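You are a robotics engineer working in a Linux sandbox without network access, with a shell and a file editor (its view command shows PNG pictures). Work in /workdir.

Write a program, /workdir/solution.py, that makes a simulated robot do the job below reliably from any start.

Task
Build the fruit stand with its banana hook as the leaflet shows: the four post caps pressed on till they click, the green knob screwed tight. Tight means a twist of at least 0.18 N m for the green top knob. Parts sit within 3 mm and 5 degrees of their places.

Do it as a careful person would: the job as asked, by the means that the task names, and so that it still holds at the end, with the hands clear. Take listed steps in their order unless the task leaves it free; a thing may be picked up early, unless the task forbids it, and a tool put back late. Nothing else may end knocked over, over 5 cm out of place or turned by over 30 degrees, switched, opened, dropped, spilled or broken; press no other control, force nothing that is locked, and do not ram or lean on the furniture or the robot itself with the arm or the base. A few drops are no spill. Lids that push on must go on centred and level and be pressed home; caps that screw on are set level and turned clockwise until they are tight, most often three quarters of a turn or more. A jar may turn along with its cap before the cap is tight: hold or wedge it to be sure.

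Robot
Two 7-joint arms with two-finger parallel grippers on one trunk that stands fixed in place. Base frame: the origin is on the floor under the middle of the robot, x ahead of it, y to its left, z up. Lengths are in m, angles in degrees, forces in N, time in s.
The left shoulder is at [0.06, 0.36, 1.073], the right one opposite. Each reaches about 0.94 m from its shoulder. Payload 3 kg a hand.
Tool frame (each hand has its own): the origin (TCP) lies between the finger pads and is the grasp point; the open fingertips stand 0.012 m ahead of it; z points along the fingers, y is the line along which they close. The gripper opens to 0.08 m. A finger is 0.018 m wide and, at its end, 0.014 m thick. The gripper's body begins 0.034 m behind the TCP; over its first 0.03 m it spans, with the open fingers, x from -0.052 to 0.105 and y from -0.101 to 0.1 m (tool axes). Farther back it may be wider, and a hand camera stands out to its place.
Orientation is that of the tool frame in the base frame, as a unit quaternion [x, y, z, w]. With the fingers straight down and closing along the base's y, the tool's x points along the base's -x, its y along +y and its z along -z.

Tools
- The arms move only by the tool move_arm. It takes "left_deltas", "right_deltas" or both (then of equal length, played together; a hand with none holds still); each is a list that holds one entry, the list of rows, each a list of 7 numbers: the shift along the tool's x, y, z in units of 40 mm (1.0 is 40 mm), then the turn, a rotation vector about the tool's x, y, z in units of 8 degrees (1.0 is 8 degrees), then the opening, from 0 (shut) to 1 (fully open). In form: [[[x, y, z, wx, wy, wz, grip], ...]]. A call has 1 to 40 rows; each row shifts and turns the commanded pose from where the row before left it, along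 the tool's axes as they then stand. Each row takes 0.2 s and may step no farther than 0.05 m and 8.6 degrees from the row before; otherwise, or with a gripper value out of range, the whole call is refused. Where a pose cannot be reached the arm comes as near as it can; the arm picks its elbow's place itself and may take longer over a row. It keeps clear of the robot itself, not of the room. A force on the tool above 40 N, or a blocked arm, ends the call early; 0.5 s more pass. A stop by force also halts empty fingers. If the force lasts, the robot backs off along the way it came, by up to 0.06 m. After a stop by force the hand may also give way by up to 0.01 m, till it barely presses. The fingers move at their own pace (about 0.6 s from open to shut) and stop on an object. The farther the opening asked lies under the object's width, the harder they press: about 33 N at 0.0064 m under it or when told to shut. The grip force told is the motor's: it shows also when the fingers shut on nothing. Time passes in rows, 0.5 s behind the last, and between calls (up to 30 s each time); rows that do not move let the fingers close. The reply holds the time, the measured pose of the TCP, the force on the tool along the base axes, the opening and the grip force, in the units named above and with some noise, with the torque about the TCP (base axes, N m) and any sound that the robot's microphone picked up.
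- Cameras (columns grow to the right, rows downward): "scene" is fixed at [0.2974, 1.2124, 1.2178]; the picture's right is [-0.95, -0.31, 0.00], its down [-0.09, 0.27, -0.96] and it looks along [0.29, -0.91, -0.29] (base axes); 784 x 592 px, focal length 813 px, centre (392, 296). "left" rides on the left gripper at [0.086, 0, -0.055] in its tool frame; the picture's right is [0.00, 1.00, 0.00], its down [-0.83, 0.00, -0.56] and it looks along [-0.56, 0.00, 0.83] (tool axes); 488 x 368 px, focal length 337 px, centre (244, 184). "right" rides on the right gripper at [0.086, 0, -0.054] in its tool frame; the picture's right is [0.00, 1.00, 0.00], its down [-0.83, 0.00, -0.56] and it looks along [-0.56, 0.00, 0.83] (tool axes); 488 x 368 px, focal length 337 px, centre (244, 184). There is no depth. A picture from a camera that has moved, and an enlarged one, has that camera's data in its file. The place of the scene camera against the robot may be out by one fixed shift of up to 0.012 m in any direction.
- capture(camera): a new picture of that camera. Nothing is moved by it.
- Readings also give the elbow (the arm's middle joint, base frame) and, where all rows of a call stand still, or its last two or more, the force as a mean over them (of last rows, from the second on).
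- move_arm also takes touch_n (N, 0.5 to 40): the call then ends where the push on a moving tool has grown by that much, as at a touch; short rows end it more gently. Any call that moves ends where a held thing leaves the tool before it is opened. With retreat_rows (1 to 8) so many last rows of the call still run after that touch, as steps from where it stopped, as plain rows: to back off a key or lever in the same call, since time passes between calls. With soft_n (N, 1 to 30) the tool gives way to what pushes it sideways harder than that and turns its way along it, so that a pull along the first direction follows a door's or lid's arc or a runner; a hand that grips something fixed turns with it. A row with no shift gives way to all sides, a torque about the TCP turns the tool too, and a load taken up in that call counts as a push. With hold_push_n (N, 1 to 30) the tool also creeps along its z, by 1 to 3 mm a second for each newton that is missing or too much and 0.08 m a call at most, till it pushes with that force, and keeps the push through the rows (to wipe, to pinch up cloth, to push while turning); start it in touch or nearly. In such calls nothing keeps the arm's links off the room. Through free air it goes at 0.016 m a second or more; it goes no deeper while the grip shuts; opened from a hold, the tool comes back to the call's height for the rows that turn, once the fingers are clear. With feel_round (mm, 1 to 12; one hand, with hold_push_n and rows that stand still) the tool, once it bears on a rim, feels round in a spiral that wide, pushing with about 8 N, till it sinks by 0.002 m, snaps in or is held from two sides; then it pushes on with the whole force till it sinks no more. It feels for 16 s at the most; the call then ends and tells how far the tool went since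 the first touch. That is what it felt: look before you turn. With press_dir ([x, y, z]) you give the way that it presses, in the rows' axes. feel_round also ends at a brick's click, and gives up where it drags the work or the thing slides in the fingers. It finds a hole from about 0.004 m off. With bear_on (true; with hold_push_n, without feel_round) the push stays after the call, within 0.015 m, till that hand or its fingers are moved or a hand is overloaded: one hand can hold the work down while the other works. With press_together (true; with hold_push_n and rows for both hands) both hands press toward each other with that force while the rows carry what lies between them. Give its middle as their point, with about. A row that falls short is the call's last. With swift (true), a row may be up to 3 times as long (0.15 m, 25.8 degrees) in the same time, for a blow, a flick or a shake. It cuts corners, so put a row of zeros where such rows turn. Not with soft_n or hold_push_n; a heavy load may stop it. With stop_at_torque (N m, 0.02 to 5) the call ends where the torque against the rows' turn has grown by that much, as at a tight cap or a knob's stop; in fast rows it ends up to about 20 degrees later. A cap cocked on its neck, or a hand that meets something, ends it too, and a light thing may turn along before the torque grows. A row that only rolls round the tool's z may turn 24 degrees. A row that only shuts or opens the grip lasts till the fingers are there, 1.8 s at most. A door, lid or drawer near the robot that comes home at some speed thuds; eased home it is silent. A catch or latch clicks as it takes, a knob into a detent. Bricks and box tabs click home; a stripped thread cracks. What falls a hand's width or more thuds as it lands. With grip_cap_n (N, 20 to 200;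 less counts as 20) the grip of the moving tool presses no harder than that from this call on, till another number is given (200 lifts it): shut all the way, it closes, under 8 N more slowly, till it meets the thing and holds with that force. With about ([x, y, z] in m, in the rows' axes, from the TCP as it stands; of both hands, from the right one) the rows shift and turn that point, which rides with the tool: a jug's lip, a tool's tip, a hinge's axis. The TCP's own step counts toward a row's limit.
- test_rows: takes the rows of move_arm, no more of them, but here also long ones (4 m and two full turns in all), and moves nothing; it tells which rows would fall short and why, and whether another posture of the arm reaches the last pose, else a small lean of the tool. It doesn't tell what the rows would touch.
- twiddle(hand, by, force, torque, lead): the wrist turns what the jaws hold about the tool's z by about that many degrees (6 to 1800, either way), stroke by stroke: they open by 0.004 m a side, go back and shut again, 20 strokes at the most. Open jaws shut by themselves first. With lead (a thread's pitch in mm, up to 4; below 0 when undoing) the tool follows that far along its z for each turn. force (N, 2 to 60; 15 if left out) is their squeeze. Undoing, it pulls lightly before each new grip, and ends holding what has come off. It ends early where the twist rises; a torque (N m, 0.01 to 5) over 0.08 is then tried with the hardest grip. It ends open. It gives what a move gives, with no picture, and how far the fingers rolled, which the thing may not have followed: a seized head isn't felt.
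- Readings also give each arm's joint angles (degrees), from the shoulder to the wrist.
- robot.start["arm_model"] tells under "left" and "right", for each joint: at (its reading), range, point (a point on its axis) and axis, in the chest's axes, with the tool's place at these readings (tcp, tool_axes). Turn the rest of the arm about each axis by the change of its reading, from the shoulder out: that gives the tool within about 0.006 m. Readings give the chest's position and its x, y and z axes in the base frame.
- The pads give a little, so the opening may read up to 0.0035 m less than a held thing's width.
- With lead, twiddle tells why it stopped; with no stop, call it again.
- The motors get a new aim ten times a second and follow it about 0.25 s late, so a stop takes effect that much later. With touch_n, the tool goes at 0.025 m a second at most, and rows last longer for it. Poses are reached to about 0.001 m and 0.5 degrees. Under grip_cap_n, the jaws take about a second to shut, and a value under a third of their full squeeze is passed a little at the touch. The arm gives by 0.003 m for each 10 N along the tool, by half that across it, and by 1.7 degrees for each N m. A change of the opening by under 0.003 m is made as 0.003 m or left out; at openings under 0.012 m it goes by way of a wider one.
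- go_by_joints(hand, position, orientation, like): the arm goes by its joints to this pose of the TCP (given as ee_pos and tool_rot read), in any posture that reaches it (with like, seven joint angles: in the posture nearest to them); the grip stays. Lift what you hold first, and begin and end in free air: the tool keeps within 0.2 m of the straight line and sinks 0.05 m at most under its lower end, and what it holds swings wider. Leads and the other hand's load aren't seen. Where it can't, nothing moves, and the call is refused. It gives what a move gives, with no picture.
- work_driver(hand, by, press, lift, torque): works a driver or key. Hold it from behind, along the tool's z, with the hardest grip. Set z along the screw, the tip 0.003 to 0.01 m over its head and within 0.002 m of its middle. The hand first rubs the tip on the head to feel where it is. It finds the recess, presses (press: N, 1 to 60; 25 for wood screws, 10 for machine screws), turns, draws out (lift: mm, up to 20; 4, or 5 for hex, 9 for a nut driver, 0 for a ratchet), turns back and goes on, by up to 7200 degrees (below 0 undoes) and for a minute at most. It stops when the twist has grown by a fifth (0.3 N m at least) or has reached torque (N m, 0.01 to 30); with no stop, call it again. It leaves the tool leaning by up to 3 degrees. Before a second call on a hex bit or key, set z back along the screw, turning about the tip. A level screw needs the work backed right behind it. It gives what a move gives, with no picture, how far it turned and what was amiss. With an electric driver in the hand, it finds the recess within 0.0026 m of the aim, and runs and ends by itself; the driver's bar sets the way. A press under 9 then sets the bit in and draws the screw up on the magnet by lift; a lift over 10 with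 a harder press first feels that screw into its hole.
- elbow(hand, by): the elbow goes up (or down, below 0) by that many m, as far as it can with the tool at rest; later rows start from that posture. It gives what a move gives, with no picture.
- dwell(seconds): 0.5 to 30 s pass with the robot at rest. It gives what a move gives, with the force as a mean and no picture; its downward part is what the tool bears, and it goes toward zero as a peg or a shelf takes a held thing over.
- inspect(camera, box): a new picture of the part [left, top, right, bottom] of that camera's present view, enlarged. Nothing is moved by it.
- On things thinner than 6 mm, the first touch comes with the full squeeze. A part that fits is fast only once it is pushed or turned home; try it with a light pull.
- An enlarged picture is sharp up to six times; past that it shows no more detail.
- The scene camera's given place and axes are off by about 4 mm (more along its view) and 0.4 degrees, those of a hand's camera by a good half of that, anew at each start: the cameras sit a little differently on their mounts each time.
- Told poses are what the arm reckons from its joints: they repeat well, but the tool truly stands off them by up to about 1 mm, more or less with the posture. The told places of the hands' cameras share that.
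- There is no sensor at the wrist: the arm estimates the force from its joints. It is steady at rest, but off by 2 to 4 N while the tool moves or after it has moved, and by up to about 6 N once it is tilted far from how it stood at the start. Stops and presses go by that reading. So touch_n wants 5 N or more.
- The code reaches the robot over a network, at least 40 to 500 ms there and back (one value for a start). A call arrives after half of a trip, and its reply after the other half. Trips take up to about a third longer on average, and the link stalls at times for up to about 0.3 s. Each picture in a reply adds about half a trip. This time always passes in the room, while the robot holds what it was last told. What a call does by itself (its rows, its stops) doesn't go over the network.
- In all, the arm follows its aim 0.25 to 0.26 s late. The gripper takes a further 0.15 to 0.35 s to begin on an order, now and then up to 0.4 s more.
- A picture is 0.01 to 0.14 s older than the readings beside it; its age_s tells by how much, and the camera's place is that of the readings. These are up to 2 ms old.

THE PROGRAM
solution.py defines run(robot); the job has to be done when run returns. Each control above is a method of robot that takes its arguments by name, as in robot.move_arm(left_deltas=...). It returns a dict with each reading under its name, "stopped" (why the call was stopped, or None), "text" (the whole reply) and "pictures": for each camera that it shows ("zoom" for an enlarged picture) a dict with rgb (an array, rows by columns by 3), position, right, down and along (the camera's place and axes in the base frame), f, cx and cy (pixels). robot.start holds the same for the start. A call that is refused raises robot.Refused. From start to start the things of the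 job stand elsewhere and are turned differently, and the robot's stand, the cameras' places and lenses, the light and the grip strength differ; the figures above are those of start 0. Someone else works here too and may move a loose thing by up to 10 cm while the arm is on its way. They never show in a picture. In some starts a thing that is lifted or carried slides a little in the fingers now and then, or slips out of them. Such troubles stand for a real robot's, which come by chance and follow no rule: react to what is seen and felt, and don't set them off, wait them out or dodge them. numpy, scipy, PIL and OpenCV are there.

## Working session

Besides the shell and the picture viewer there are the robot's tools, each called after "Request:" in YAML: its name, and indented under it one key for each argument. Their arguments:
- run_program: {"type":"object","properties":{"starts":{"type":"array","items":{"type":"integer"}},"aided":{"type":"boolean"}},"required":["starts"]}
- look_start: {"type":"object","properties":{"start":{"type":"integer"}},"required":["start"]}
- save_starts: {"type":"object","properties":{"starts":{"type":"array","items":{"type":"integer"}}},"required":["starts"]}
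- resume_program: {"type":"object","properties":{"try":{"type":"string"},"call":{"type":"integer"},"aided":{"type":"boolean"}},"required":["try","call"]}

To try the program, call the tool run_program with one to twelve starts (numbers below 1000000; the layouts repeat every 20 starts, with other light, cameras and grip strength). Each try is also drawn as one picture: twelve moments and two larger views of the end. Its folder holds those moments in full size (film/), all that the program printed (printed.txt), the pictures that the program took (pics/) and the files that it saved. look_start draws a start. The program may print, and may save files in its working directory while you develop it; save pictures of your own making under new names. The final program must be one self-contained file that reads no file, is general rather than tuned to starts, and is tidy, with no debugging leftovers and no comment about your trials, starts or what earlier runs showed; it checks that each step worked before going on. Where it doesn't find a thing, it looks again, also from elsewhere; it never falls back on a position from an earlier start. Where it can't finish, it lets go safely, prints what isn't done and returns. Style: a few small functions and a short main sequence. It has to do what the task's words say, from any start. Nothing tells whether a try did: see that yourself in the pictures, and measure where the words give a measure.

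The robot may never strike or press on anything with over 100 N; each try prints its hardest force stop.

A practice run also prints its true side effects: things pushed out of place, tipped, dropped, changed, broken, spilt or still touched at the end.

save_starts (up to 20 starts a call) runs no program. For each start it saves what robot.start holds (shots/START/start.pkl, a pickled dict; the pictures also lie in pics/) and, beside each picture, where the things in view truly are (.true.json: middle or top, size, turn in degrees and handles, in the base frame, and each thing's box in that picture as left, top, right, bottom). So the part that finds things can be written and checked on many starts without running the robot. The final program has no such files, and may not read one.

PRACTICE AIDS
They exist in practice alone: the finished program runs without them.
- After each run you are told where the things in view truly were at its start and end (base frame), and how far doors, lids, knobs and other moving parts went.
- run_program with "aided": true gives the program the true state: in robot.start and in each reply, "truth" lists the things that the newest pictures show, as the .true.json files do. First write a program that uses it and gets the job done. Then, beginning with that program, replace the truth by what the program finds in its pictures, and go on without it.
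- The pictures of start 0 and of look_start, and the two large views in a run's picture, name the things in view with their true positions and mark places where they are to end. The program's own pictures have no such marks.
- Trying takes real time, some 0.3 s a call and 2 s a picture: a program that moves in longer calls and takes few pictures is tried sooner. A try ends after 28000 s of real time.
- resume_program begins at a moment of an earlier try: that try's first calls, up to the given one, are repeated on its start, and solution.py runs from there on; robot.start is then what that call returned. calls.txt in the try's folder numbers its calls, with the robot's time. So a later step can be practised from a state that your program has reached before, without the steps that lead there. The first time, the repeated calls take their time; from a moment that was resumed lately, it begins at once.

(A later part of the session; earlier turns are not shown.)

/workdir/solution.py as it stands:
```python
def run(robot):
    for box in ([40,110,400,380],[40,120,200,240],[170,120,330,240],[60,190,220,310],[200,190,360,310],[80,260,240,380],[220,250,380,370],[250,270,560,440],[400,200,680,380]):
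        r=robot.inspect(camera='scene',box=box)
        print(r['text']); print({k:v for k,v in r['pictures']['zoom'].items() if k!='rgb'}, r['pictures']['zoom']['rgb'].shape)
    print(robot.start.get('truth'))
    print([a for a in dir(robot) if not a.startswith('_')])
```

View /workdir/runs/002_start13/pics/001_zoom.png

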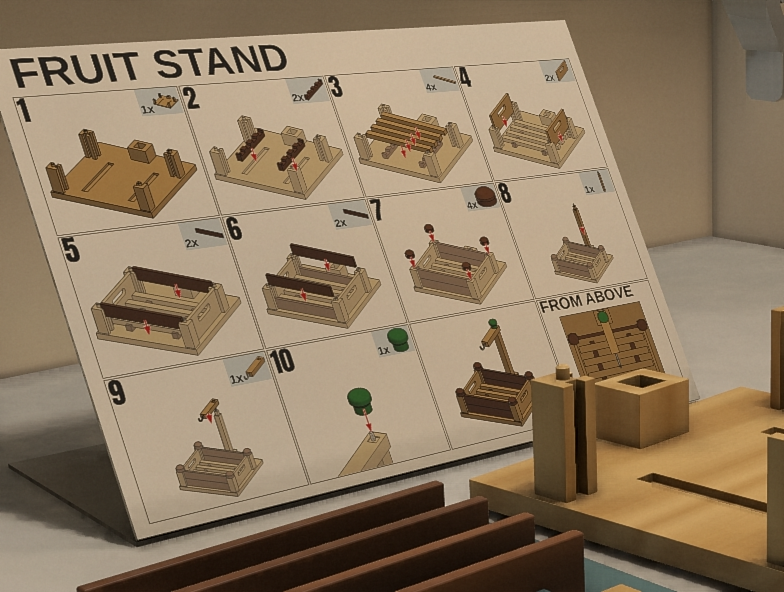

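View /workdir/runs/002_start13/pics/008_zoom.png

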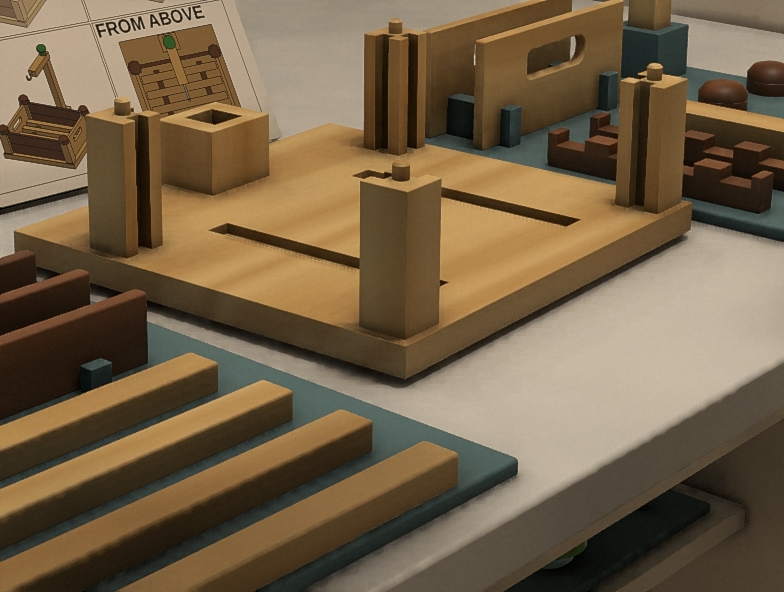

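View /workdir/runs/002_start13/pics/009_zoom.png

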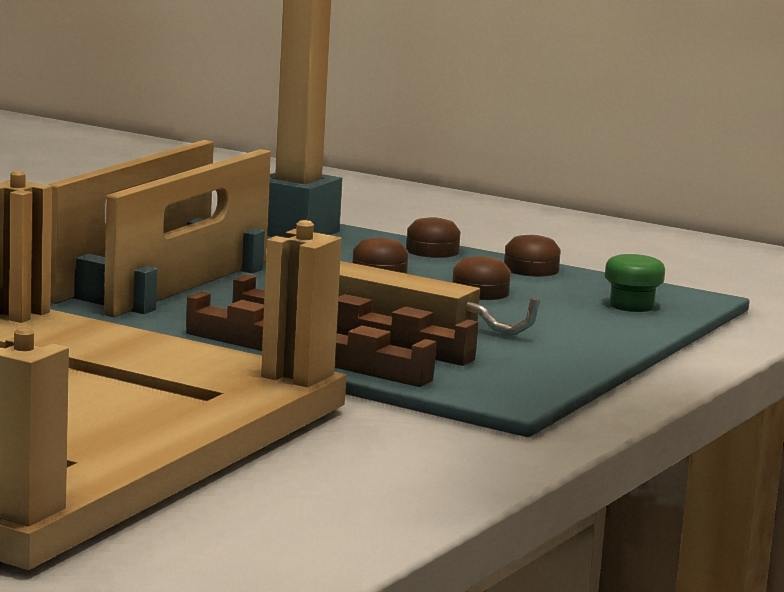

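```bash
cd /workdir; python3 - <<'E'
from PIL import Image
im=Image.new('RGB',(784*2,592*2))
for i,k in enumerate([3,5,6,7]):
    im.paste(Image.open(f'runs/002_start13/pics/00{k}_zoom.png'),((i%2)*784,(i//2)*592))
im.save('pics/leaf.png')
E
```

```text
(no output)
```

View /workdir/pics/leaf.png

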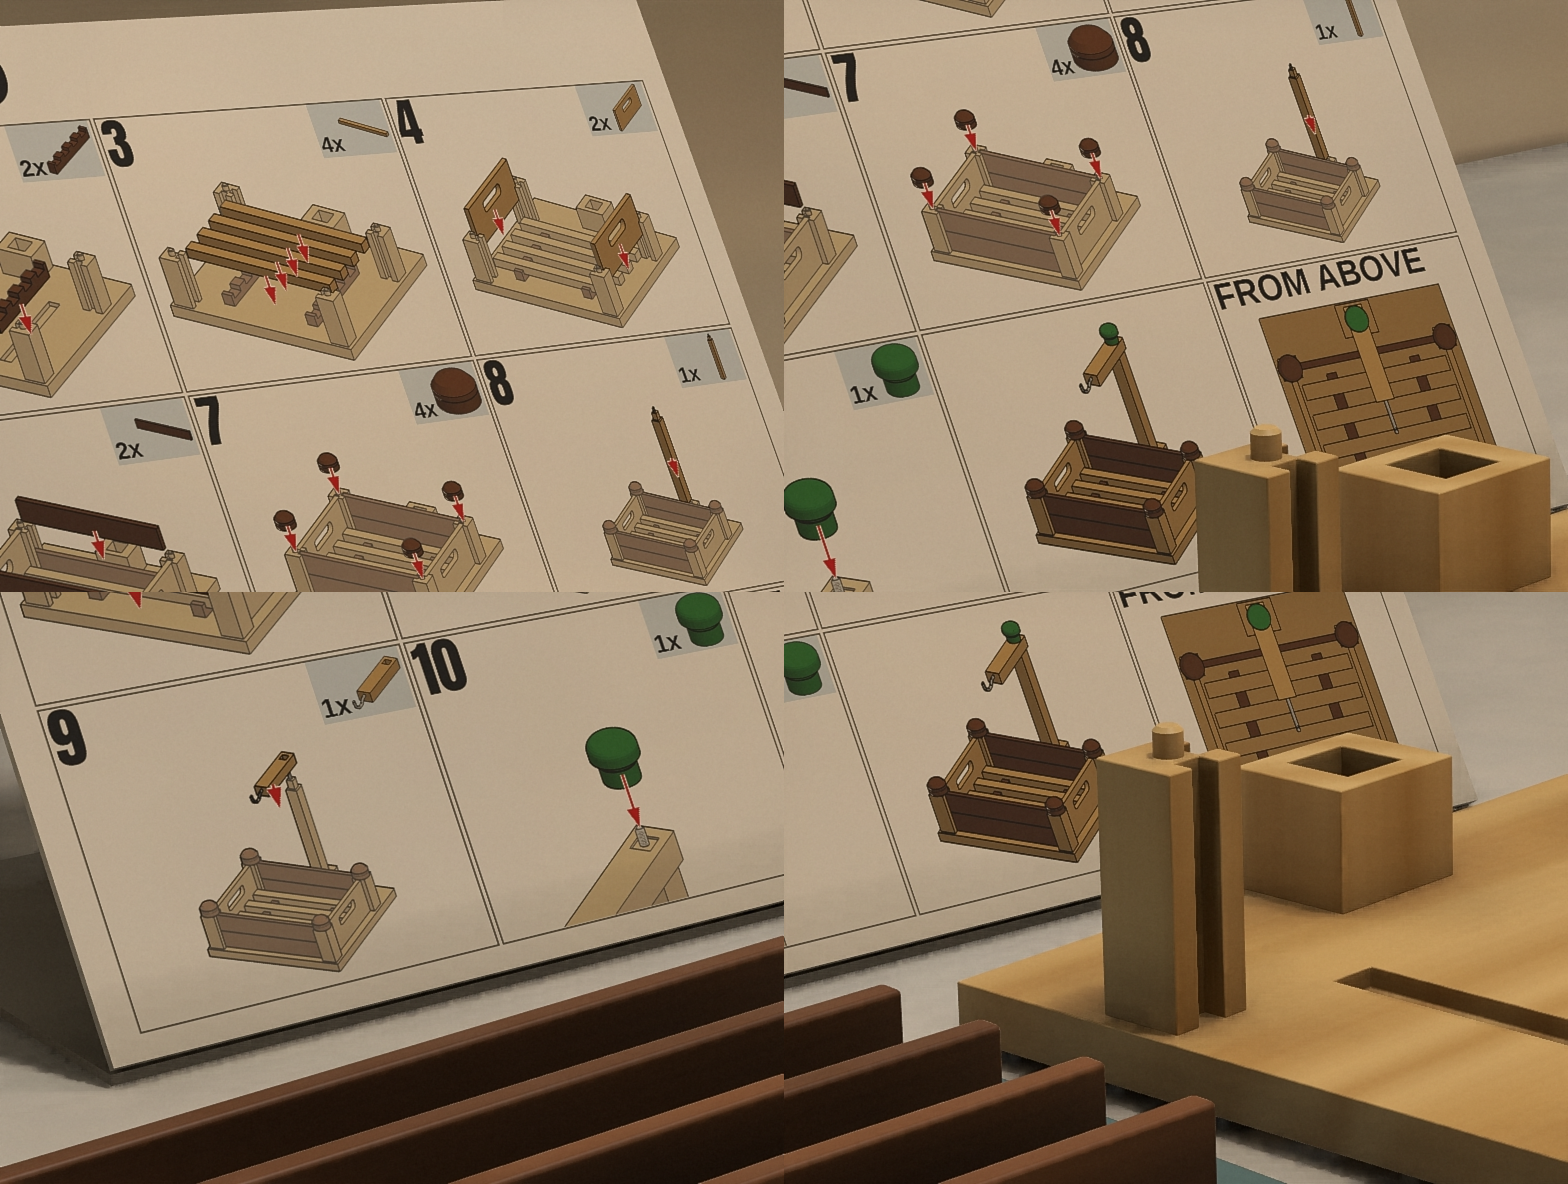

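```bash
cd /workdir; mkdir -p dev; cat > dev/m0.py <<'E'
import numpy as np, time, pickle
from scipy.spatial.transform import Rotation as Rot
def rz(d): return Rot.from_euler('z',d,degrees=True).as_matrix()
def ry(d): return Rot.from_euler('y',d,degrees=True).as_matrix()
def rx(d): return Rot.from_euler('x',d,degrees=True).as_matrix()
DOWN=np.diag([-1.,1,-1])
class Arm:
    def __init__(s,robot,side):
        s.robot,s.side=robot,side; s.read(robot.start); s.grip=1.0
    def read(s,r):
        s.r=r; s.p=np.array(r[s.side+'_ee_pos']); s.R=Rot.from_quat(r[s.side+'_tool_rot']).as_matrix()
    def rows(s,p,R,step=.04,turn=8):
        w=Rot.from_matrix(s.R.T@R).as_rotvec(degrees=True); d=np.array(p)-s.p
        n=int(max(1,np.ceil(np.linalg.norm(d)/step),np.ceil(np.linalg.norm(w)/turn)))
        out=[]
        for i in range(n):
            Ri=s.R@Rot.from_rotvec(w*i/n,degrees=True).as_matrix()
            out.append([*map(float,Ri.T@d/n/.04),*map(float,w/n/8),s.grip])
        return out
    def go(s,p,R,step=.04,**k):
        t=time.time()
        r=s.robot.move_arm(**{s.side+'_deltas':[s.rows(p,R,step)]},**k); s.read(r)
        print(s.side,'err mm',np.round((s.p-p)*1000,1),'deg',np.round(Rot.from_matrix(R.T@s.R).as_rotvec(degrees=True),2),r['stopped'],list(r['pictures']),r['t'],r[s.side+'_joint angles'],round(time.time()-t,2))
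        return r
E
cat dev/m0.py > solution.py; cat >> solution.py <<'E'
def run(robot):
    L,R=Arm(robot,'left'),Arm(robot,'right')
    log=[]
    def shot(a,boxes):
        for b in boxes:
            r=robot.inspect(camera=a.side,box=b) if b else robot.capture(camera=a.side)
            pic=list(r['pictures'].values())[0]
            print(list(r.keys())[:4],pic['rgb'].shape,pic['f'],pic['cx'],pic['cy'])
            log.append(dict(side=a.side,p=a.p,R=a.R,pic=dict(pic)))
    Q=[[0,0,244,184],[244,0,488,184],[0,184,244,368],[244,184,488,368]]
    r=L.go([.55,.4,1.05],DOWN); print(r['text'])
    # camera straight down over the base
    Rv=DOWN@ry(34)
    def cam_at(a,c,Rv): return a.go(np.array(c)-Rv@np.array([.086,0,-.055]),Rv)
    cam_at(R,[.70,0.02,1.05],Rv); shot(R,[None,[0,0,488,368]]+Q)
    cam_at(R,[.70,-.28,1.08],Rv); shot(R,[None]+Q)
    R.go([.70,-.05,.93],DOWN); shot(R,[None]+Q)
    R.go([.70,-.03,.93],rz(80)@DOWN); shot(R,[None]+Q)
    R.go([.70,-.25,.90],DOWN); shot(R,[None]+Q)
    R.go([.70,-.25,.90],rz(-70)@DOWN); shot(R,[None]+Q)
    R.go([.55,-.3,1.05],DOWN)
    L.go([.75,.32,.95],DOWN); shot(L,[None]+Q)
    L.go([.70,.06,.93],rz(-80)@DOWN); shot(L,[None]+Q)
    pickle.dump(log,open('log.pkl','wb'))
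E
```

```text
(no output)
```

Request:
run_program:
  starts: [0]

```text
start 0: the program ran to its end; ended at 34 s after 51 calls; force stops 0; side effects: none; picture: runs/003_start0/film.png
truly, at the start (base frame, m): bamboo base with posts middle [0.701, 0.02, 0.788], turned -87.0 degrees; long dark board middle [0.867, 0.325, 0.765], turned -90.0 degrees; floor slat middle [0.713, 0.325, 0.755], turned -90.0 degrees; long dark board middle [0.829, 0.325, 0.765], turned -90.0 degrees; floor slat middle [0.669, 0.325, 0.755], turned -90.0 degrees; long dark board middle [0.791, 0.325, 0.765], turned -90.0 degrees; floor slat middle [0.625, 0.325, 0.755], turned -90.0 degrees; long dark board middle [0.753, 0.325, 0.765], turned -90.0 degrees; floor slat middle [0.581, 0.325, 0.755], turned -90.0 degrees; end board with hand slot middle [0.876, -0.227, 0.782], turned -89.0 degrees; notched bearer middle [0.714, -0.161, 0.758], turned -89.0 degrees; end board with hand slot middle [0.836, -0.228, 0.782], turned -89.0 degrees; notched bearer middle [0.715, -0.206, 0.758], turned -89.0 degrees; mast middle [0.86, -0.377, 0.873], turned -89.0 degrees; banana hook arm middle [0.714, -0.261, 0.76], turned -89.0 degrees; green top knob middle [0.629, -0.363, 0.761], turned -89.0 degrees
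truly, at the end (base frame, m): bamboo base with posts middle [0.701, 0.02, 0.788], turned -87.0 degrees; long dark board middle [0.867, 0.325, 0.765], turned -90.0 degrees; floor slat middle [0.713, 0.325, 0.755], turned -90.0 degrees; long dark board middle [0.829, 0.325, 0.765], turned -90.0 degrees; floor slat middle [0.669, 0.325, 0.755], turned -90.0 degrees; long dark board middle [0.791, 0.325, 0.765], turned -90.0 degrees; floor slat middle [0.625, 0.325, 0.755], turned -90.0 degrees; long dark board middle [0.753, 0.325, 0.765], turned -90.0 degrees; floor slat middle [0.581, 0.325, 0.755], turned -90.0 degrees; end board with hand slot middle [0.876, -0.227, 0.782], turned -89.0 degrees; notched bearer middle [0.714, -0.161, 0.758], turned -89.0 degrees; end board with hand slot middle [0.836, -0.228, 0.782], turned -89.0 degrees; notched bearer middle [0.715, -0.206, 0.758], turned -89.0 degrees; mast middle [0.86, -0.377, 0.873], turned -89.0 degrees; banana hook arm middle [0.714, -0.261, 0.76], turned -89.0 degrees; green top knob middle [0.629, -0.363, 0.761], turned -89.0 degrees
xt', 'taken', 'pictures'] (368, 488, 3) 337.0 244.0 184.0
['stopped', 'text', '2.00 times; it has an f, cx and cy of its own', 'pictures'] (368, 488, 3) 674.1 488.0 368.0
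['stopped', 'text', '2.00 times; it has an f, cx and cy of its own', 'pictures'] (368, 488, 3) 674.1 0.0 368.0
['stopped', 'text', '2.00 times; it has an f, cx and cy of its own', 'pictures'] (368, 488, 3) 674.1 488.0 0.0
['stopped', 'text', '2.00 times; it has an f, cx and cy of its own', 'pictures'] (368, 488, 3) 674.1 0.0 0.0
right err mm [ 0.   0.1 -0.6] deg [ 0.09 -0.07  0.37] None [] 21.9 [16.4, 29.2, -7.3, 104.2, 4.8, 47.0, 77.1] 0.94
['stopped', 'text', 'taken', 'pictures'] (368, 488, 3) 337.0 244.0 184.0
['stopped', 'text', '2.00 times; it has an f, cx and cy of its own', 'pictures'] (368, 488, 3) 674.1 488.0 368.0
['stopped', 'text', '2.00 times; it has an f, cx and cy of its own', 'pictures'] (368, 488, 3) 674.1 0.0 368.0
['stopped', 'text', '2.00 times; it has an f, cx and cy of its own', 'pictures'] (368, 488, 3) 674.1 488.0 0.0
['stopped', 'text', '2.00 times; it has an f, cx and cy of its own', 'pictures'] (368, 488, 3) 674.1 0.0 0.0
right err mm [-0.2  0.   0.6] deg [ 0.11 -0.11 -0.34] None [] 26.1 [10.7, -8.0, -3.5, 130.9, -0.7, 56.9, 7.2] 1.19
left err mm [-0.9  2.   0.6] deg [0. 0. 0.] None [] 28.7 [5.1, 31.6, -2.3, 91.7, 1.4, 56.8, 2.4] 1.2
['stopped', 'text', 'taken', 'pictures'] (368, 488, 3) 337.0 244.0 184.0
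['stopped', 'text', '2.00 times; it has an f, cx and cy of its own', 'pictures'] (368, 488, 3) 674.1 488.0 368.0
['stopped', 'text', '2.00 times; it has an f, cx and cy of its own', 'pictures'] (368, 488, 3) 674.1 0.0 368.0
['stopped', 'text', '2.00 times; it has an f, cx and cy of its own', 'pictures'] (368, 488, 3) 674.1 488.0 0.0
['stopped', 'text', '2.00 times; it has an f, cx and cy of its own', 'pictures'] (368, 488, 3) 674.1 0.0 0.0
left err mm [ 0.9  0.2 -1.1] deg [-0.1   0.24 -0.3 ] None [] 33.1 [13.1, 37.3, 15.0, 87.0, -11.0, 57.1, -48.5] 1.24
['stopped', 'text', 'taken', 'pictures'] (368, 488, 3) 337.0 244.0 184.0
['stopped', 'text', '2.00 times; it has an f, cx and cy of its own', 'pictures'] (368, 488, 3) 674.1 488.0 368.0
['stopped', 'text', '2.00 times; it has an f, cx and cy of its own', 'pictures'] (368, 488, 3) 674.1 0.0 368.0
['stopped', 'text', '2.00 times; it has an f, cx and cy of its own', 'pictures'] (368, 488, 3) 674.1 488.0 0.0
['stopped', 'text', '2.00 times; it has an f, cx and cy of its own', 'pictures'] (368, 488, 3) 674.1 0.0 0.0
```

```bash
cd /workdir; grep -v "^\['stopped" runs/003_start0/printed.txt; ls runs/003_start0 runs/003_start0/pics | head -30; cat > dev/mont.py <<'E'
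import sys
from PIL import Image
def mont(files,out,cols,scale=1):
    ims=[Image.open(f).convert('RGB') for f in files]
    w=int(max(i.width for i in ims)*scale); h=int(max(i.height for i in ims)*scale)
    M=Image.new('RGB',(w*cols,h*((len(ims)+cols-1)//cols)))
    for k,i in enumerate(ims): M.paste(i.resize((int(i.width*scale),int(i.height*scale)),Image.LANCZOS),((k%cols)*w,(k//cols)*h))
    M.save(out)
if __name__=='__main__': mont(sys.argv[4:],sys.argv[1],int(sys.argv[2]),float(sys.argv[3]))
E
python3 - <<'E'
import pickle,numpy as np
from PIL import Image
log=pickle.load(open('/workdir/runs/003_start0/log.pkl','rb'))
z=[l for l in log if l['pic']['f']>600]
for i in range(0,len(z),4):
    a=[l['pic']['rgb'] for l in z[i:i+4]]
    Image.fromarray(np.vstack([np.hstack(a[:2]),np.hstack(a[2:])])).save(f'/workdir/pics/v{i//4}.png')
    l=z[i];p=l['pic']; print(l['side'],(l['R'].T@(p['position']-l['p'])).round(4),(l['R'].T@np.array([p['right'],p['down'],p['along']]).T).T.round(4).tolist())
E
python3 dev/mont.py pics/m.png 2 1 pics/v0.png pics/v1.png pics/v2.png pics/v3.png
```

```text
left err mm [-0.1 -1.2  0.4] deg [0. 0. 0.] None [] 2.4 [1.5, -8.3, -5.9, 131.2, -1.0, 57.0, -3.7] 0.95
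t: 2.4
left_ee_pos: [0.5499, 0.3988, 1.0504]
left_tool_rot: [0.0, 1.0, 0.0, 0.0]
left_wrist_force: [0.5, -0.3, -1.0]
left_wrist_torque: [0.07, -0.09, 0.15]
left_grip_width: 0.08
left_finger_force: 0.2
left_joint angles: [1.5, -8.3, -5.9, 131.2, -1.0, 57.0, -3.7]
left_elbow: [0.096, 0.368, 1.3982]
right_ee_pos: [0.5071, -0.1543, 1.0612]
right_tool_rot: [0.0, 1.0, 0.0, 0.0]
right_wrist_force: [-0.1, 0.9, 0.5]
right_wrist_torque: [-0.14, 0.06, -0.15]
right_grip_width: 0.08
right_finger_force: 0.0
right_joint angles: [18.7, -8.8, 5.8, 130.2, 1.0, 58.6, 24.0]
right_elbow: [0.0881, -0.3419, 1.3981]
left joints allow a turn about the tool's z of: [210.0, -120.0]
chest position: [-0.0001, -0.0, 1.0729]
chest axes: [[1.0, 0.0, 0.0], [0.0, 1.0, 0.0], [0.0, 0.0, 1.0]]
right err mm [-57.2 -43.1  25.3] deg [-0.04 -8.46 -0.25] None [] 4.8 [22.5, 63.4, 7.8, 30.0, 4.7, 109.7, 27.9] 1.09
right err mm [-21.4  83.   -0.7] deg [ 0.11 -3.04  0.03] None [] 8.1 [10.3, 65.5, 5.4, 25.2, 2.4, 119.5, 14.4] 1.03
right err mm [ 0.7 -1.5  0.3] deg [-0.23  0.11  0.34] None [] 11.6 [19.4, 37.2, 7.9, 85.8, -5.4, 57.3, 28.9] 1.0
right err mm [ 0.1 -0.1  0.3] deg [ 0.12  0.4  -0.02] None [] 15.2 [11.3, 40.8, 21.2, 82.3, -16.3, 60.1, -44.2] 1.13
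right err mm [ 0.2  0.1 -1. ] deg [-0.23  0.   -0.23] None [] 18.8 [5.1, 29.1, 5.1, 104.3, -3.1, 46.6, 11.4] 1.06
right err mm [ 0.   0.1 -0.6] deg [ 0.09 -0.07  0.37] None [] 21.9 [16.4, 29.2, -7.3, 104.2, 4.8, 47.0, 77.1] 0.94
right err mm [-0.2  0.   0.6] deg [ 0.11 -0.11 -0.34] None [] 26.1 [10.7, -8.0, -3.5, 130.9, -0.7, 56.9, 7.2] 1.19
left err mm [-0.9  2.   0.6] deg [0. 0. 0.] None [] 28.7 [5.1, 31.6, -2.3, 91.7, 1.4, 56.8, 2.4] 1.2
left err mm [ 0.9  0.2 -1.1] deg [-0.1   0.24 -0.3 ] None [] 33.1 [13.1, 37.3, 15.0, 87.0, -11.0, 57.1, -48.5] 1.24
runs/003_start0:
calls.txt
film
film.png
log.pkl
pics
printed.txt
solution.py

runs/003_start0/pics:
000_left.json
000_left.png
000_right.json
000_right.png
000_scene.json
000_scene.png
003_right.json
003_right.png
004_zoom.json
004_zoom.png
006_zoom.json
006_zoom.png
007_zoom.json
007_zoom.png
008_zoom.json
008_zoom.png
009_zoom.json
009_zoom.png
011_right.json
011_right.png
right [ 0.0852  0.0005 -0.0552] [[-0.0021, 1.0, 0.0016], [-0.8273, -0.0008, -0.5618], [-0.5617, -0.0025, 0.8273]]
right [ 0.0851  0.     -0.0548] [[0.0005, 1.0, -0.0003], [-0.8268, 0.0004, -0.5626], [-0.5626, 0.0005, 0.8268]]
right [ 0.085   0.0002 -0.0545] [[0.0004, 1.0, 0.0004], [-0.8268, 0.0006, -0.5625], [-0.5625, -0.0001, 0.8268]]
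right [ 0.0859 -0.0005 -0.0546] [[-0.0023, 1.0, -0.0005], [-0.8274, -0.0023, -0.5615], [-0.5616, -0.0008, 0.8274]]
right [ 0.0851 -0.0005 -0.0546] [[-0.0001, 1.0, 0.0011], [-0.8265, 0.0005, -0.5629], [-0.5629, -0.001, 0.8265]]
right [ 0.0853  0.0002 -0.0547] [[0.0021, 1.0, -0.0001], [-0.8269, 0.0016, -0.5624], [-0.5623, 0.0013, 0.8268]]
left [ 0.0862  0.0018 -0.0549] [[-0.0003, 1.0, 0.0], [-0.8272, -0.0002, -0.562], [-0.562, -0.0002, 0.8272]]
left [ 0.0878 -0.0006 -0.0546] [[-0.0009, 1.0, -0.0007], [-0.8258, -0.0012, -0.5639], [-0.5639, 0.0, 0.8259]]
```

View /workdir/pics/m.png

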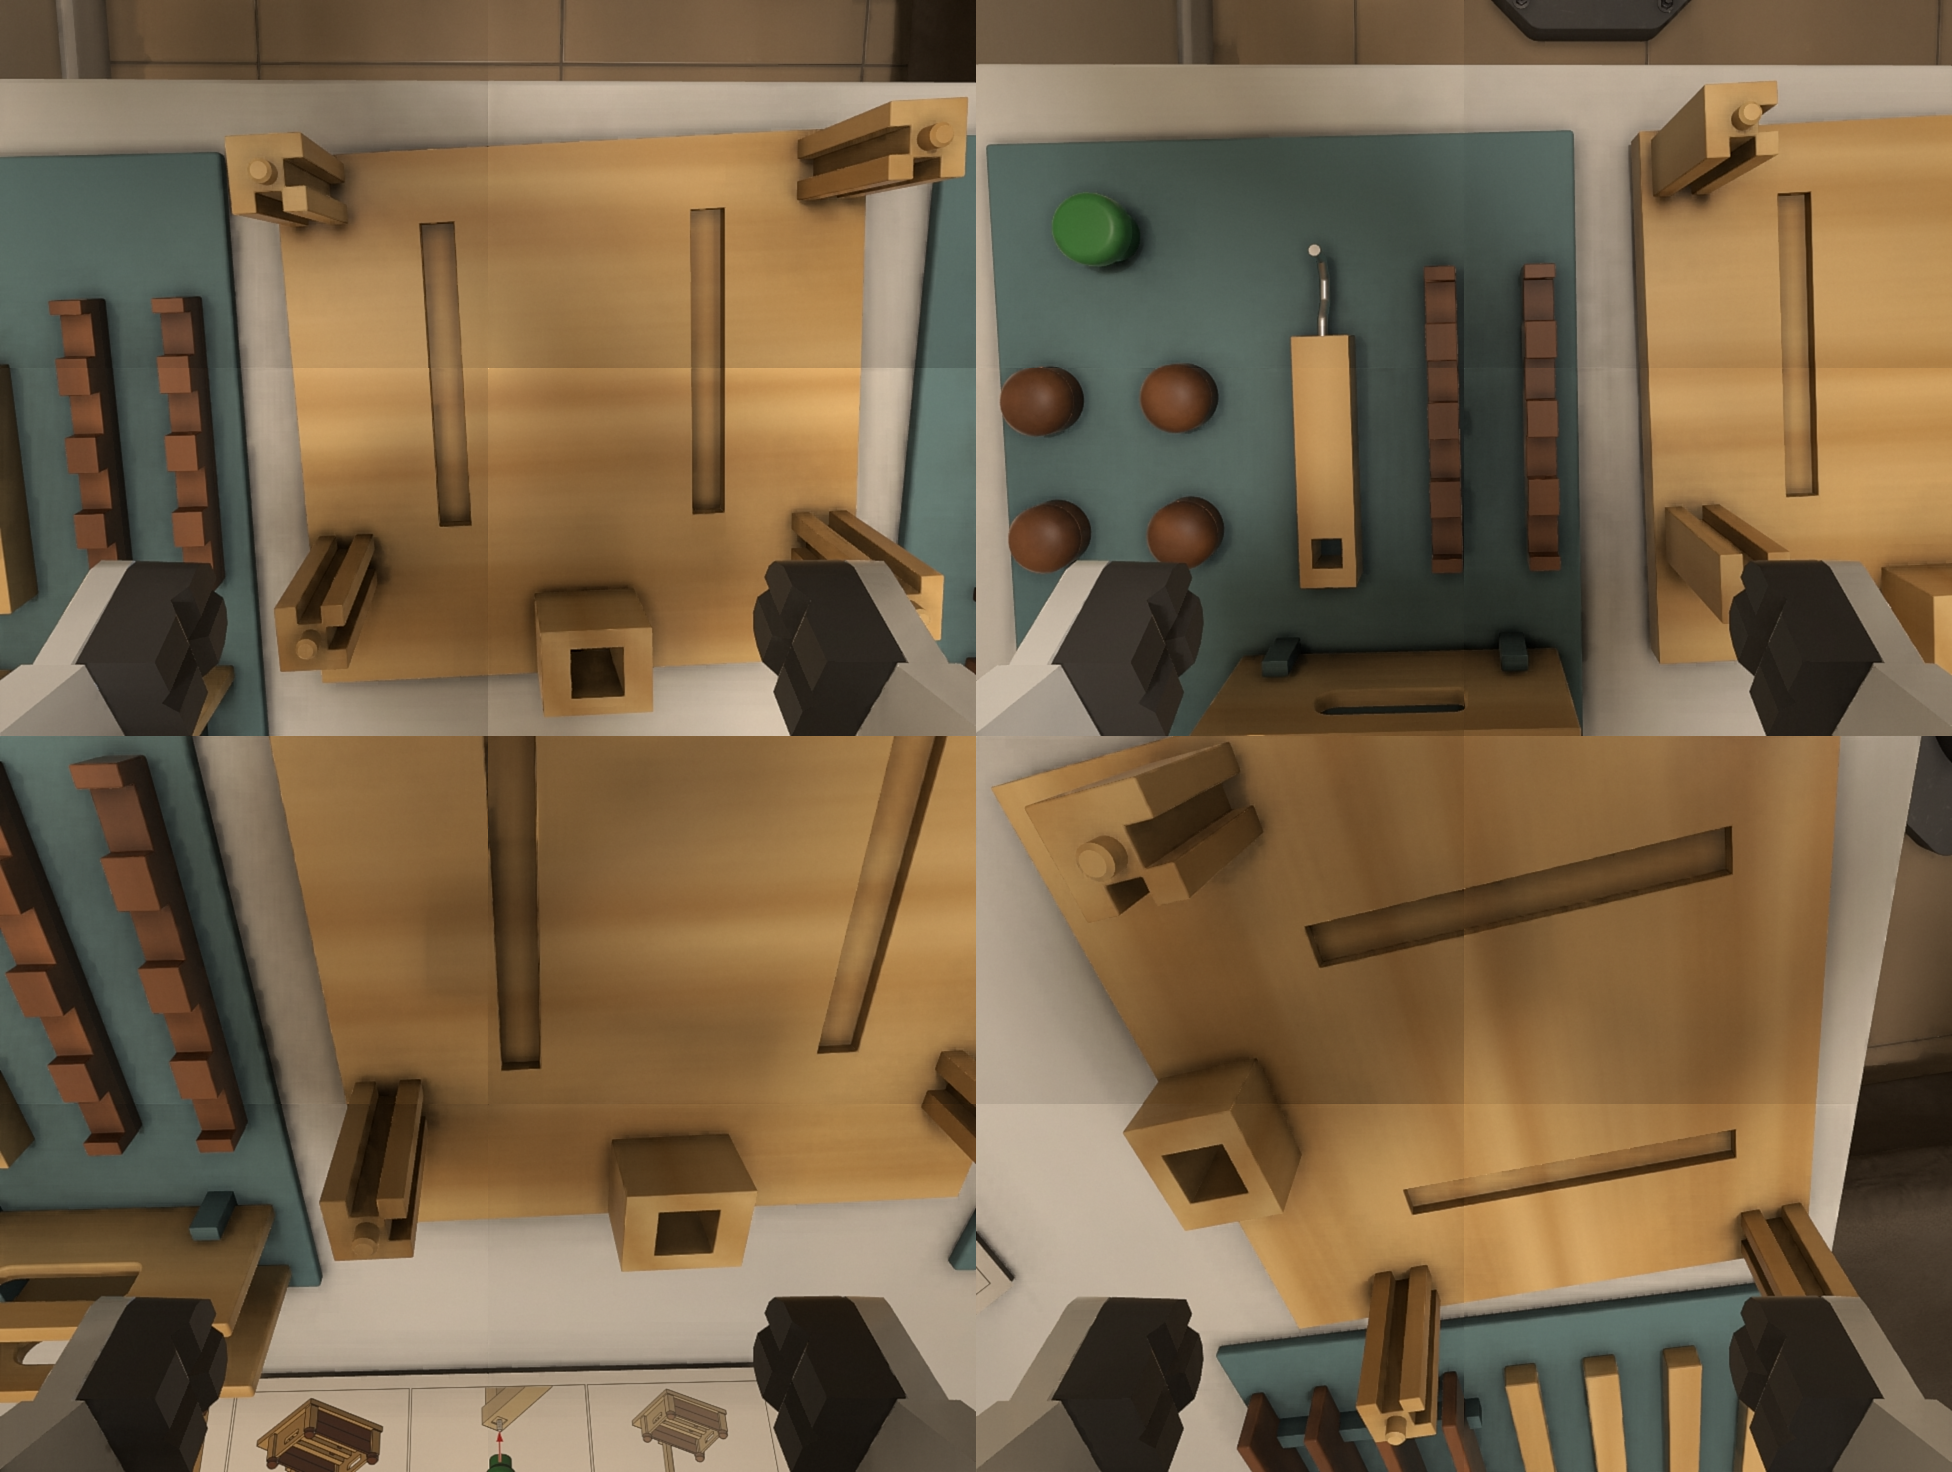

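```bash
cd /workdir; python3 dev/mont.py pics/m.png 2 0.9 pics/v4.png pics/v5.png pics/v6.png pics/v7.png
```

```text
(no output)
```

View /workdir/pics/m.png

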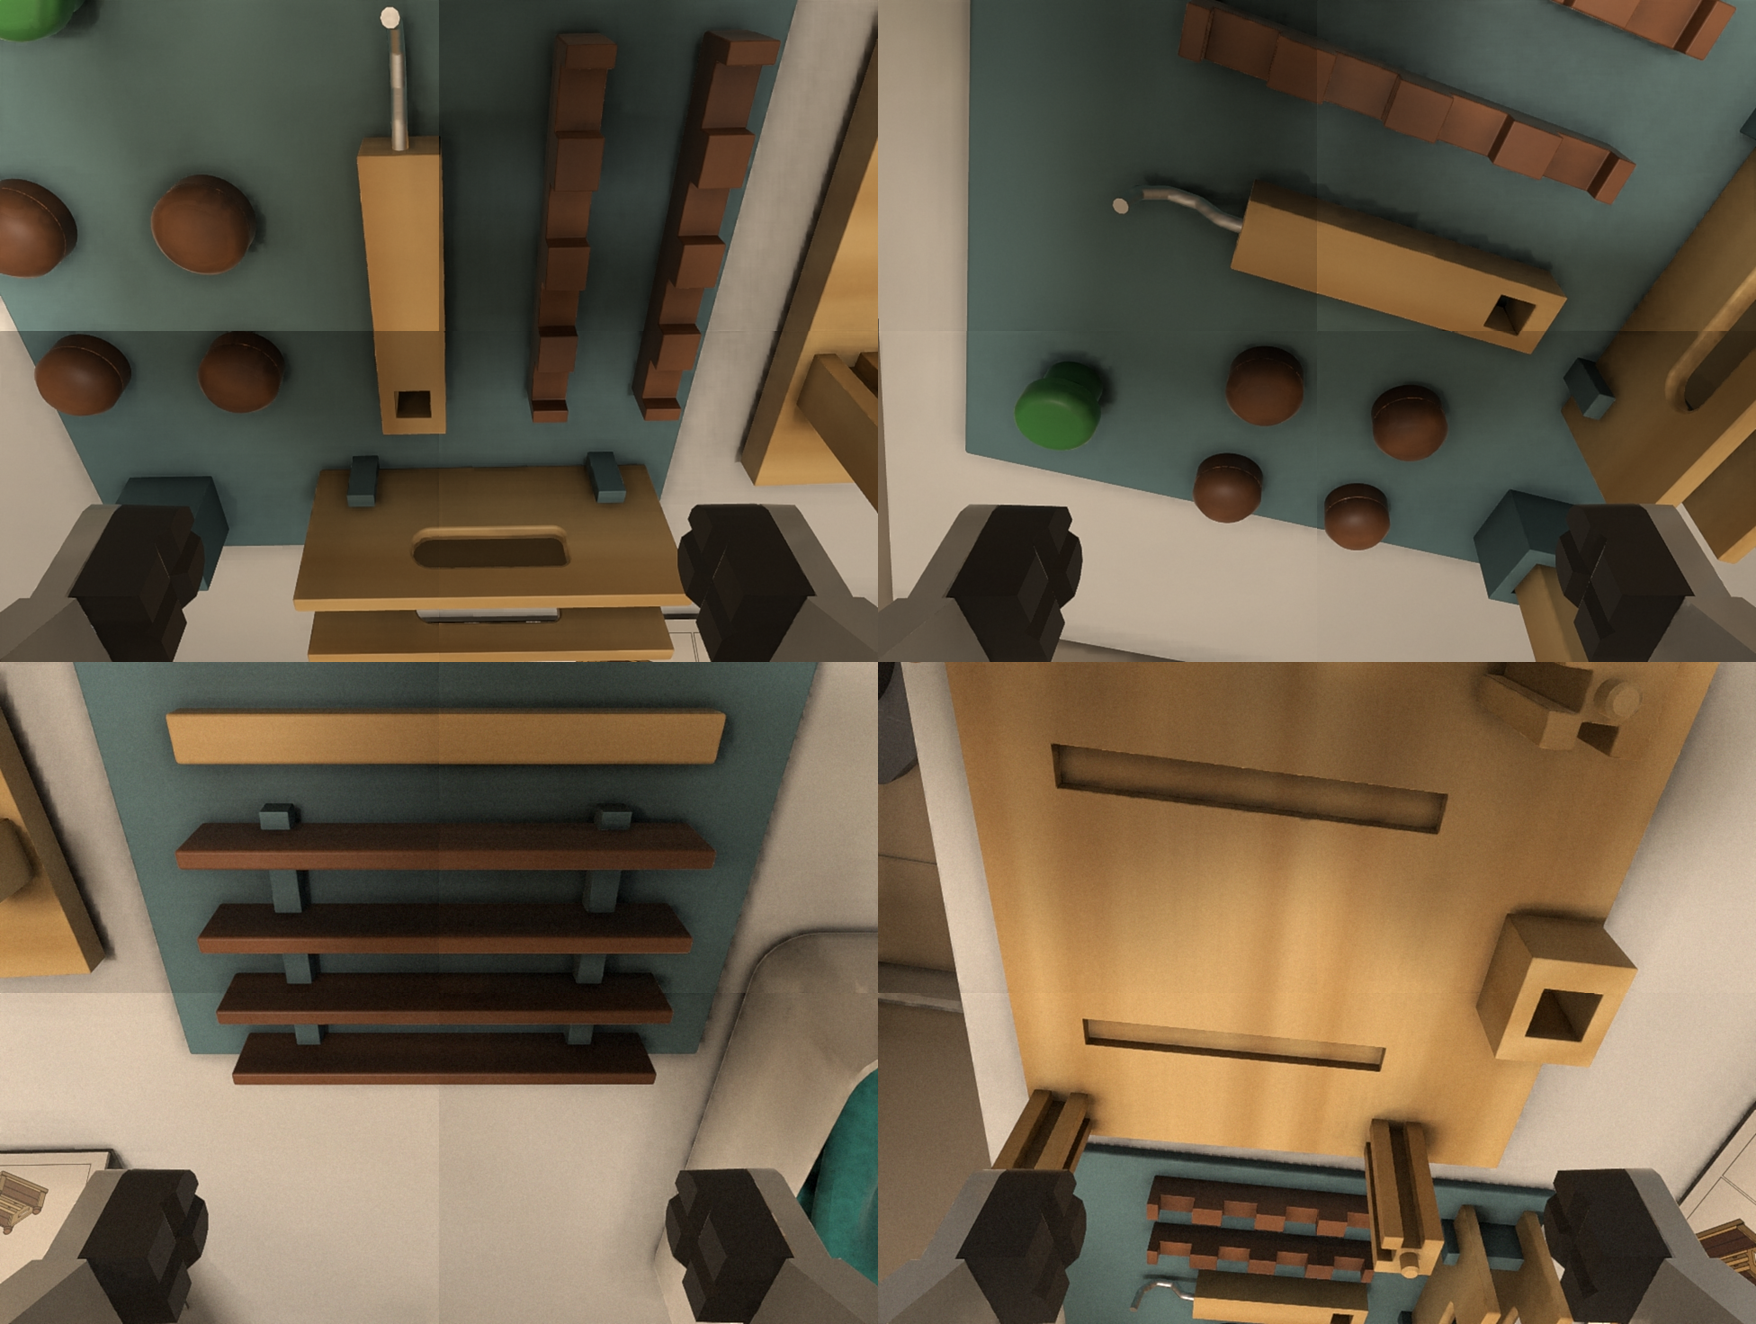

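```bash
cd /workdir; cat > dev/tri.py <<'E'
import pickle,numpy as np
log=pickle.load(open('/workdir/runs/003_start0/log.pkl','rb'))
z=[l for l in log if l['pic']['f']>600]
V=[z[i]['pic'] for i in range(0,len(z),4)]
def ray(v,u,w):
    p=V[v]; d=p['along']+p['right']*(u-488)/674.1+p['down']*(w-368)/674.1
    return p['position'],d/np.linalg.norm(d)
def tri(*obs):
    A=np.zeros((3,3));b=np.zeros(3)
    for o in obs:
        c,d=ray(*o);M=np.eye(3)-np.outer(d,d);A+=M;b+=M@c
    return np.linalg.solve(A,b)
def onz(v,u,w,z):
    c,d=ray(v,u,w);return c+d*(z-c[2])/d[2]
a=np.radians(3);Rb=np.array([[np.cos(a),-np.sin(a),0],[np.sin(a),np.cos(a),0],[0,0,1]])
def loc(p): return (Rb.T@(p-[.701,.02,.74])*1000).round(1)
if __name__=='__main__':
  print('groove',loc(tri((0,440,526),(2,502,1069-736),(3,1306-976,927-736))),loc(tri((0,471,525),(2,541,1068-736),(3,1320-976,967-736))),loc(tri((0,420,224),(3,1731-976,827-736))),loc(tri((0,454,222),(3,1732-976,873-736))))
  for u,w in [(420,224),(454,222),(471,525),(440,526),(690,210),(724,208),(724,513),(693,514),(323,683)]: print(loc(onz(0,u,w,.756)))
  print('socket',loc(tri((0,543,717),(2,622,1271-736),(3,1125-976,1133-736))),loc(tri((0,653,711),(2,742,1266-736),(3,1185-976,1230-736))),loc(tri((0,652,627),(2,756,1190-736),(3,1283-976,1212-736))))
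  print('hole',loc(tri((0,572,699),(2,654,1255-736),(3,1162-976,1156-736))),loc(tri((0,624,647),(2,720,1210-736),(3,1248-976,1193-736))))
  print('peg',loc(tri((0,306,649),(2,366,1243-736),(3,1095-976,861-736))),loc(tri((0,260,172),(1,1748-976,114))))
  print('post',loc(tri((0,281,671),(2,327,1261-736),(3,1026-976,807-736))))
  for u,w in [(225,136),(301,132),(303,158),(283,159),(285,188),(305,187),(307,210),(283,211),(282,192),(253,193),(255,213),(231,214)]: print(loc(onz(0,u,w,.829)))
  print('arm',[ (onz(1,u-976,w,.768)*1000).round(1).tolist() for u,w in [(1291,337),(1349,336),(1355,586),(1300,587),(1311,539),(1341,539),(1342,568),(1312,569)]])
  s=1/.9
  print('armz',tri((1,1300-976,587),(4,384*s,433*s),(5,(1531-878)*s,353*s)),tri((1,1291-976,337),(4,358*s,155*s),(5,(1232-878)*s,268*s)))
  print('bearer',[ (onz(1,u-976,w,.769)*1000).round(1).tolist() for u,w in [(1425,267),(1455,267),(1440,281),(1440,323),(1440,360),(1443,402),(1443,439),(1445,481),(1445,517),(1447,559),(1447,573)]])
  print('caps',[ (onz(1,u-976,w,.762)*1000).round(1).tolist() for u,w in [(1040,400),(1179,398),(1047,537),(1184,533),(1141,398),(1217,398)]])
E
python3 dev/tri.py
```

```text
groove [ 50.3 -68.4  15.4] [ 50.6 -53.2  15.5] [-93.6 -69.2  18.3] [-94.  -53.9  17.2]
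[-93.2 -69.   16. ]
[-93.3 -53.5  16. ]
[ 51.  -53.6  16. ]
[ 50.7 -68.6  16. ]
[-93.2  53.4  16. ]
[-93.3  68.8  16. ]
[51.1 69.1 16. ]
[50.8 54.1 16. ]
[ 130.6 -132.6   16. ]
socket [126.1 -23.9  54.7] [127.3  25.3  53.3] [86.8 25.2 52.7]
hole [119.1 -10.8  53.3] [95.5 12.6 53.4]
peg [  66.8 -114.7   91.1] [-107.5 -113.1   97.5]
post [  77.5 -128.1   87.7]
[-121.1 -126.5   89. ]
[-121.1 -100.5   89. ]
[-112.6 -100.6   89. ]
[-112.6 -107.5   89. ]
[-102.9 -107.7   89. ]
[-102.9 -100.8   89. ]
[ -95.1 -100.8   89. ]
[ -95.2 -109.1   89. ]
[-101.6 -108.9   89. ]
[-101.8 -118.9   89. ]
[ -95.  -118.9   89. ]
[ -95.1 -127.3   89. ]
arm [[677.8, -276.3, 768.0], [677.3, -249.8, 768.0], [794.0, -248.0, 768.0], [794.5, -273.7, 768.0], [771.7, -268.3, 768.0], [771.7, -254.4, 768.0], [785.4, -254.0, 768.0], [785.9, -268.0, 768.0]]
armz [ 0.79634435 -0.27359409  0.76425027] [ 0.67761569 -0.27673445  0.76307592]
bearer [[646.1, -214.9, 769.0], [646.1, -201.3, 769.0], [652.4, -208.1, 769.0], [671.4, -208.2, 769.0], [688.2, -208.2, 769.0], [707.5, -206.8, 769.0], [724.6, -206.9, 769.0], [744.1, -205.9, 769.0], [760.9, -206.0, 769.0], [780.7, -205.0, 769.0], [787.3, -205.0, 769.0]]
caps [[707.5, -396.0, 762.0], [706.5, -330.8, 762.0], [772.8, -395.0, 762.0], [770.7, -329.9, 762.0], [706.5, -348.6, 762.0], [706.5, -313.0, 762.0]]
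```

```bash
cd /workdir; cat dev/m0.py > solution.py; cat >> solution.py <<'E'
def run(robot):
    L,R=Arm(robot,'left'),Arm(robot,'right')
    b=[t for t in robot.start['truth'] if 'base' in t['name']][0]
    Rb=rz(b['yaw']+90); c=np.array([*b['centre'][:2],.74])
    def zoom(cam,p,size):
        pic=robot.capture(camera=cam)['pictures'][cam]
        d=p-pic['position']; z=d@pic['along']; u=pic['cx']+pic['f']*(d@pic['right'])/z; v=pic['cy']+pic['f']*(d@pic['down'])/z
        h=size/z*pic['f']/2
        robot.inspect(camera=cam,box=[int(max(0,u-h*1.32)),int(max(0,v-h)),int(u+h*1.32),int(v+h)])
    L.go([.55,.3,.95],DOWN)
    for i in range(3):
        r=robot.dwell(seconds=.5); print(r['left_ee_pos'],r['left_wrist_force'],r['t'])
    L.read(r)
    zoom('scene',L.p+[0,0,.06],.25)
    L.go([.55,.3,.95],rz(45)@DOWN); zoom('scene',L.p+[0,0,.06],.25)
    L.go([.55,.3,.95],rz(-45)@DOWN); zoom('scene',L.p+[0,0,.06],.25);zoom('scene',L.p+[0,0,.01],.1)
    zoom('scene',np.array([.864,-.383,.98]),.1)
    for i in range(3):
        r=robot.move_arm(left_deltas=[[[0,0,0,0,0,0,1]]]); print(r['left_ee_pos'],r['t'])
    L.read(r)
    L.grip=R.grip=.7
    for a,s in((L,1),(R,-1)):
        a.go(c+Rb@[-.108,.113*s,.16],Rb@rz(-90*s)@DOWN)
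    for a,s in((L,1),(R,-1)):
        a.go(c+Rb@[-.108,.113*s,.075],Rb@rz(-90*s)@DOWN,step=.02)
    r=robot.move_arm(left_deltas=[[[0]*7]],right_deltas=[[[0]*7]]); print(r['text'])
    L.read(r);R.read(r);L.grip=R.grip=0
    r=robot.move_arm(left_deltas=[L.rows(L.p+[-.12,0,0],L.R,.0101)],right_deltas=[R.rows(R.p+[-.12,0,0],R.R,.0101)]); print(r['text'])
    r=robot.move_arm(left_deltas=[[[0]*6+[.7]]],right_deltas=[[[0]*6+[.7]]]); print(r['text'])
    L.read(r);R.read(r);L.grip=R.grip=.7
    for a in(L,R): a.go(a.p+[0,0,.1],a.R)
    L.go([.45,.35,1.0],DOWN)
    for p in ([.761,-.01,1.035],[.761,.02,1.035],[.78,.02,1.035]):
        print(robot.test_rows(right_deltas=[R.rows(p,DOWN)])['text'])
E
```

```text
(no output)
```

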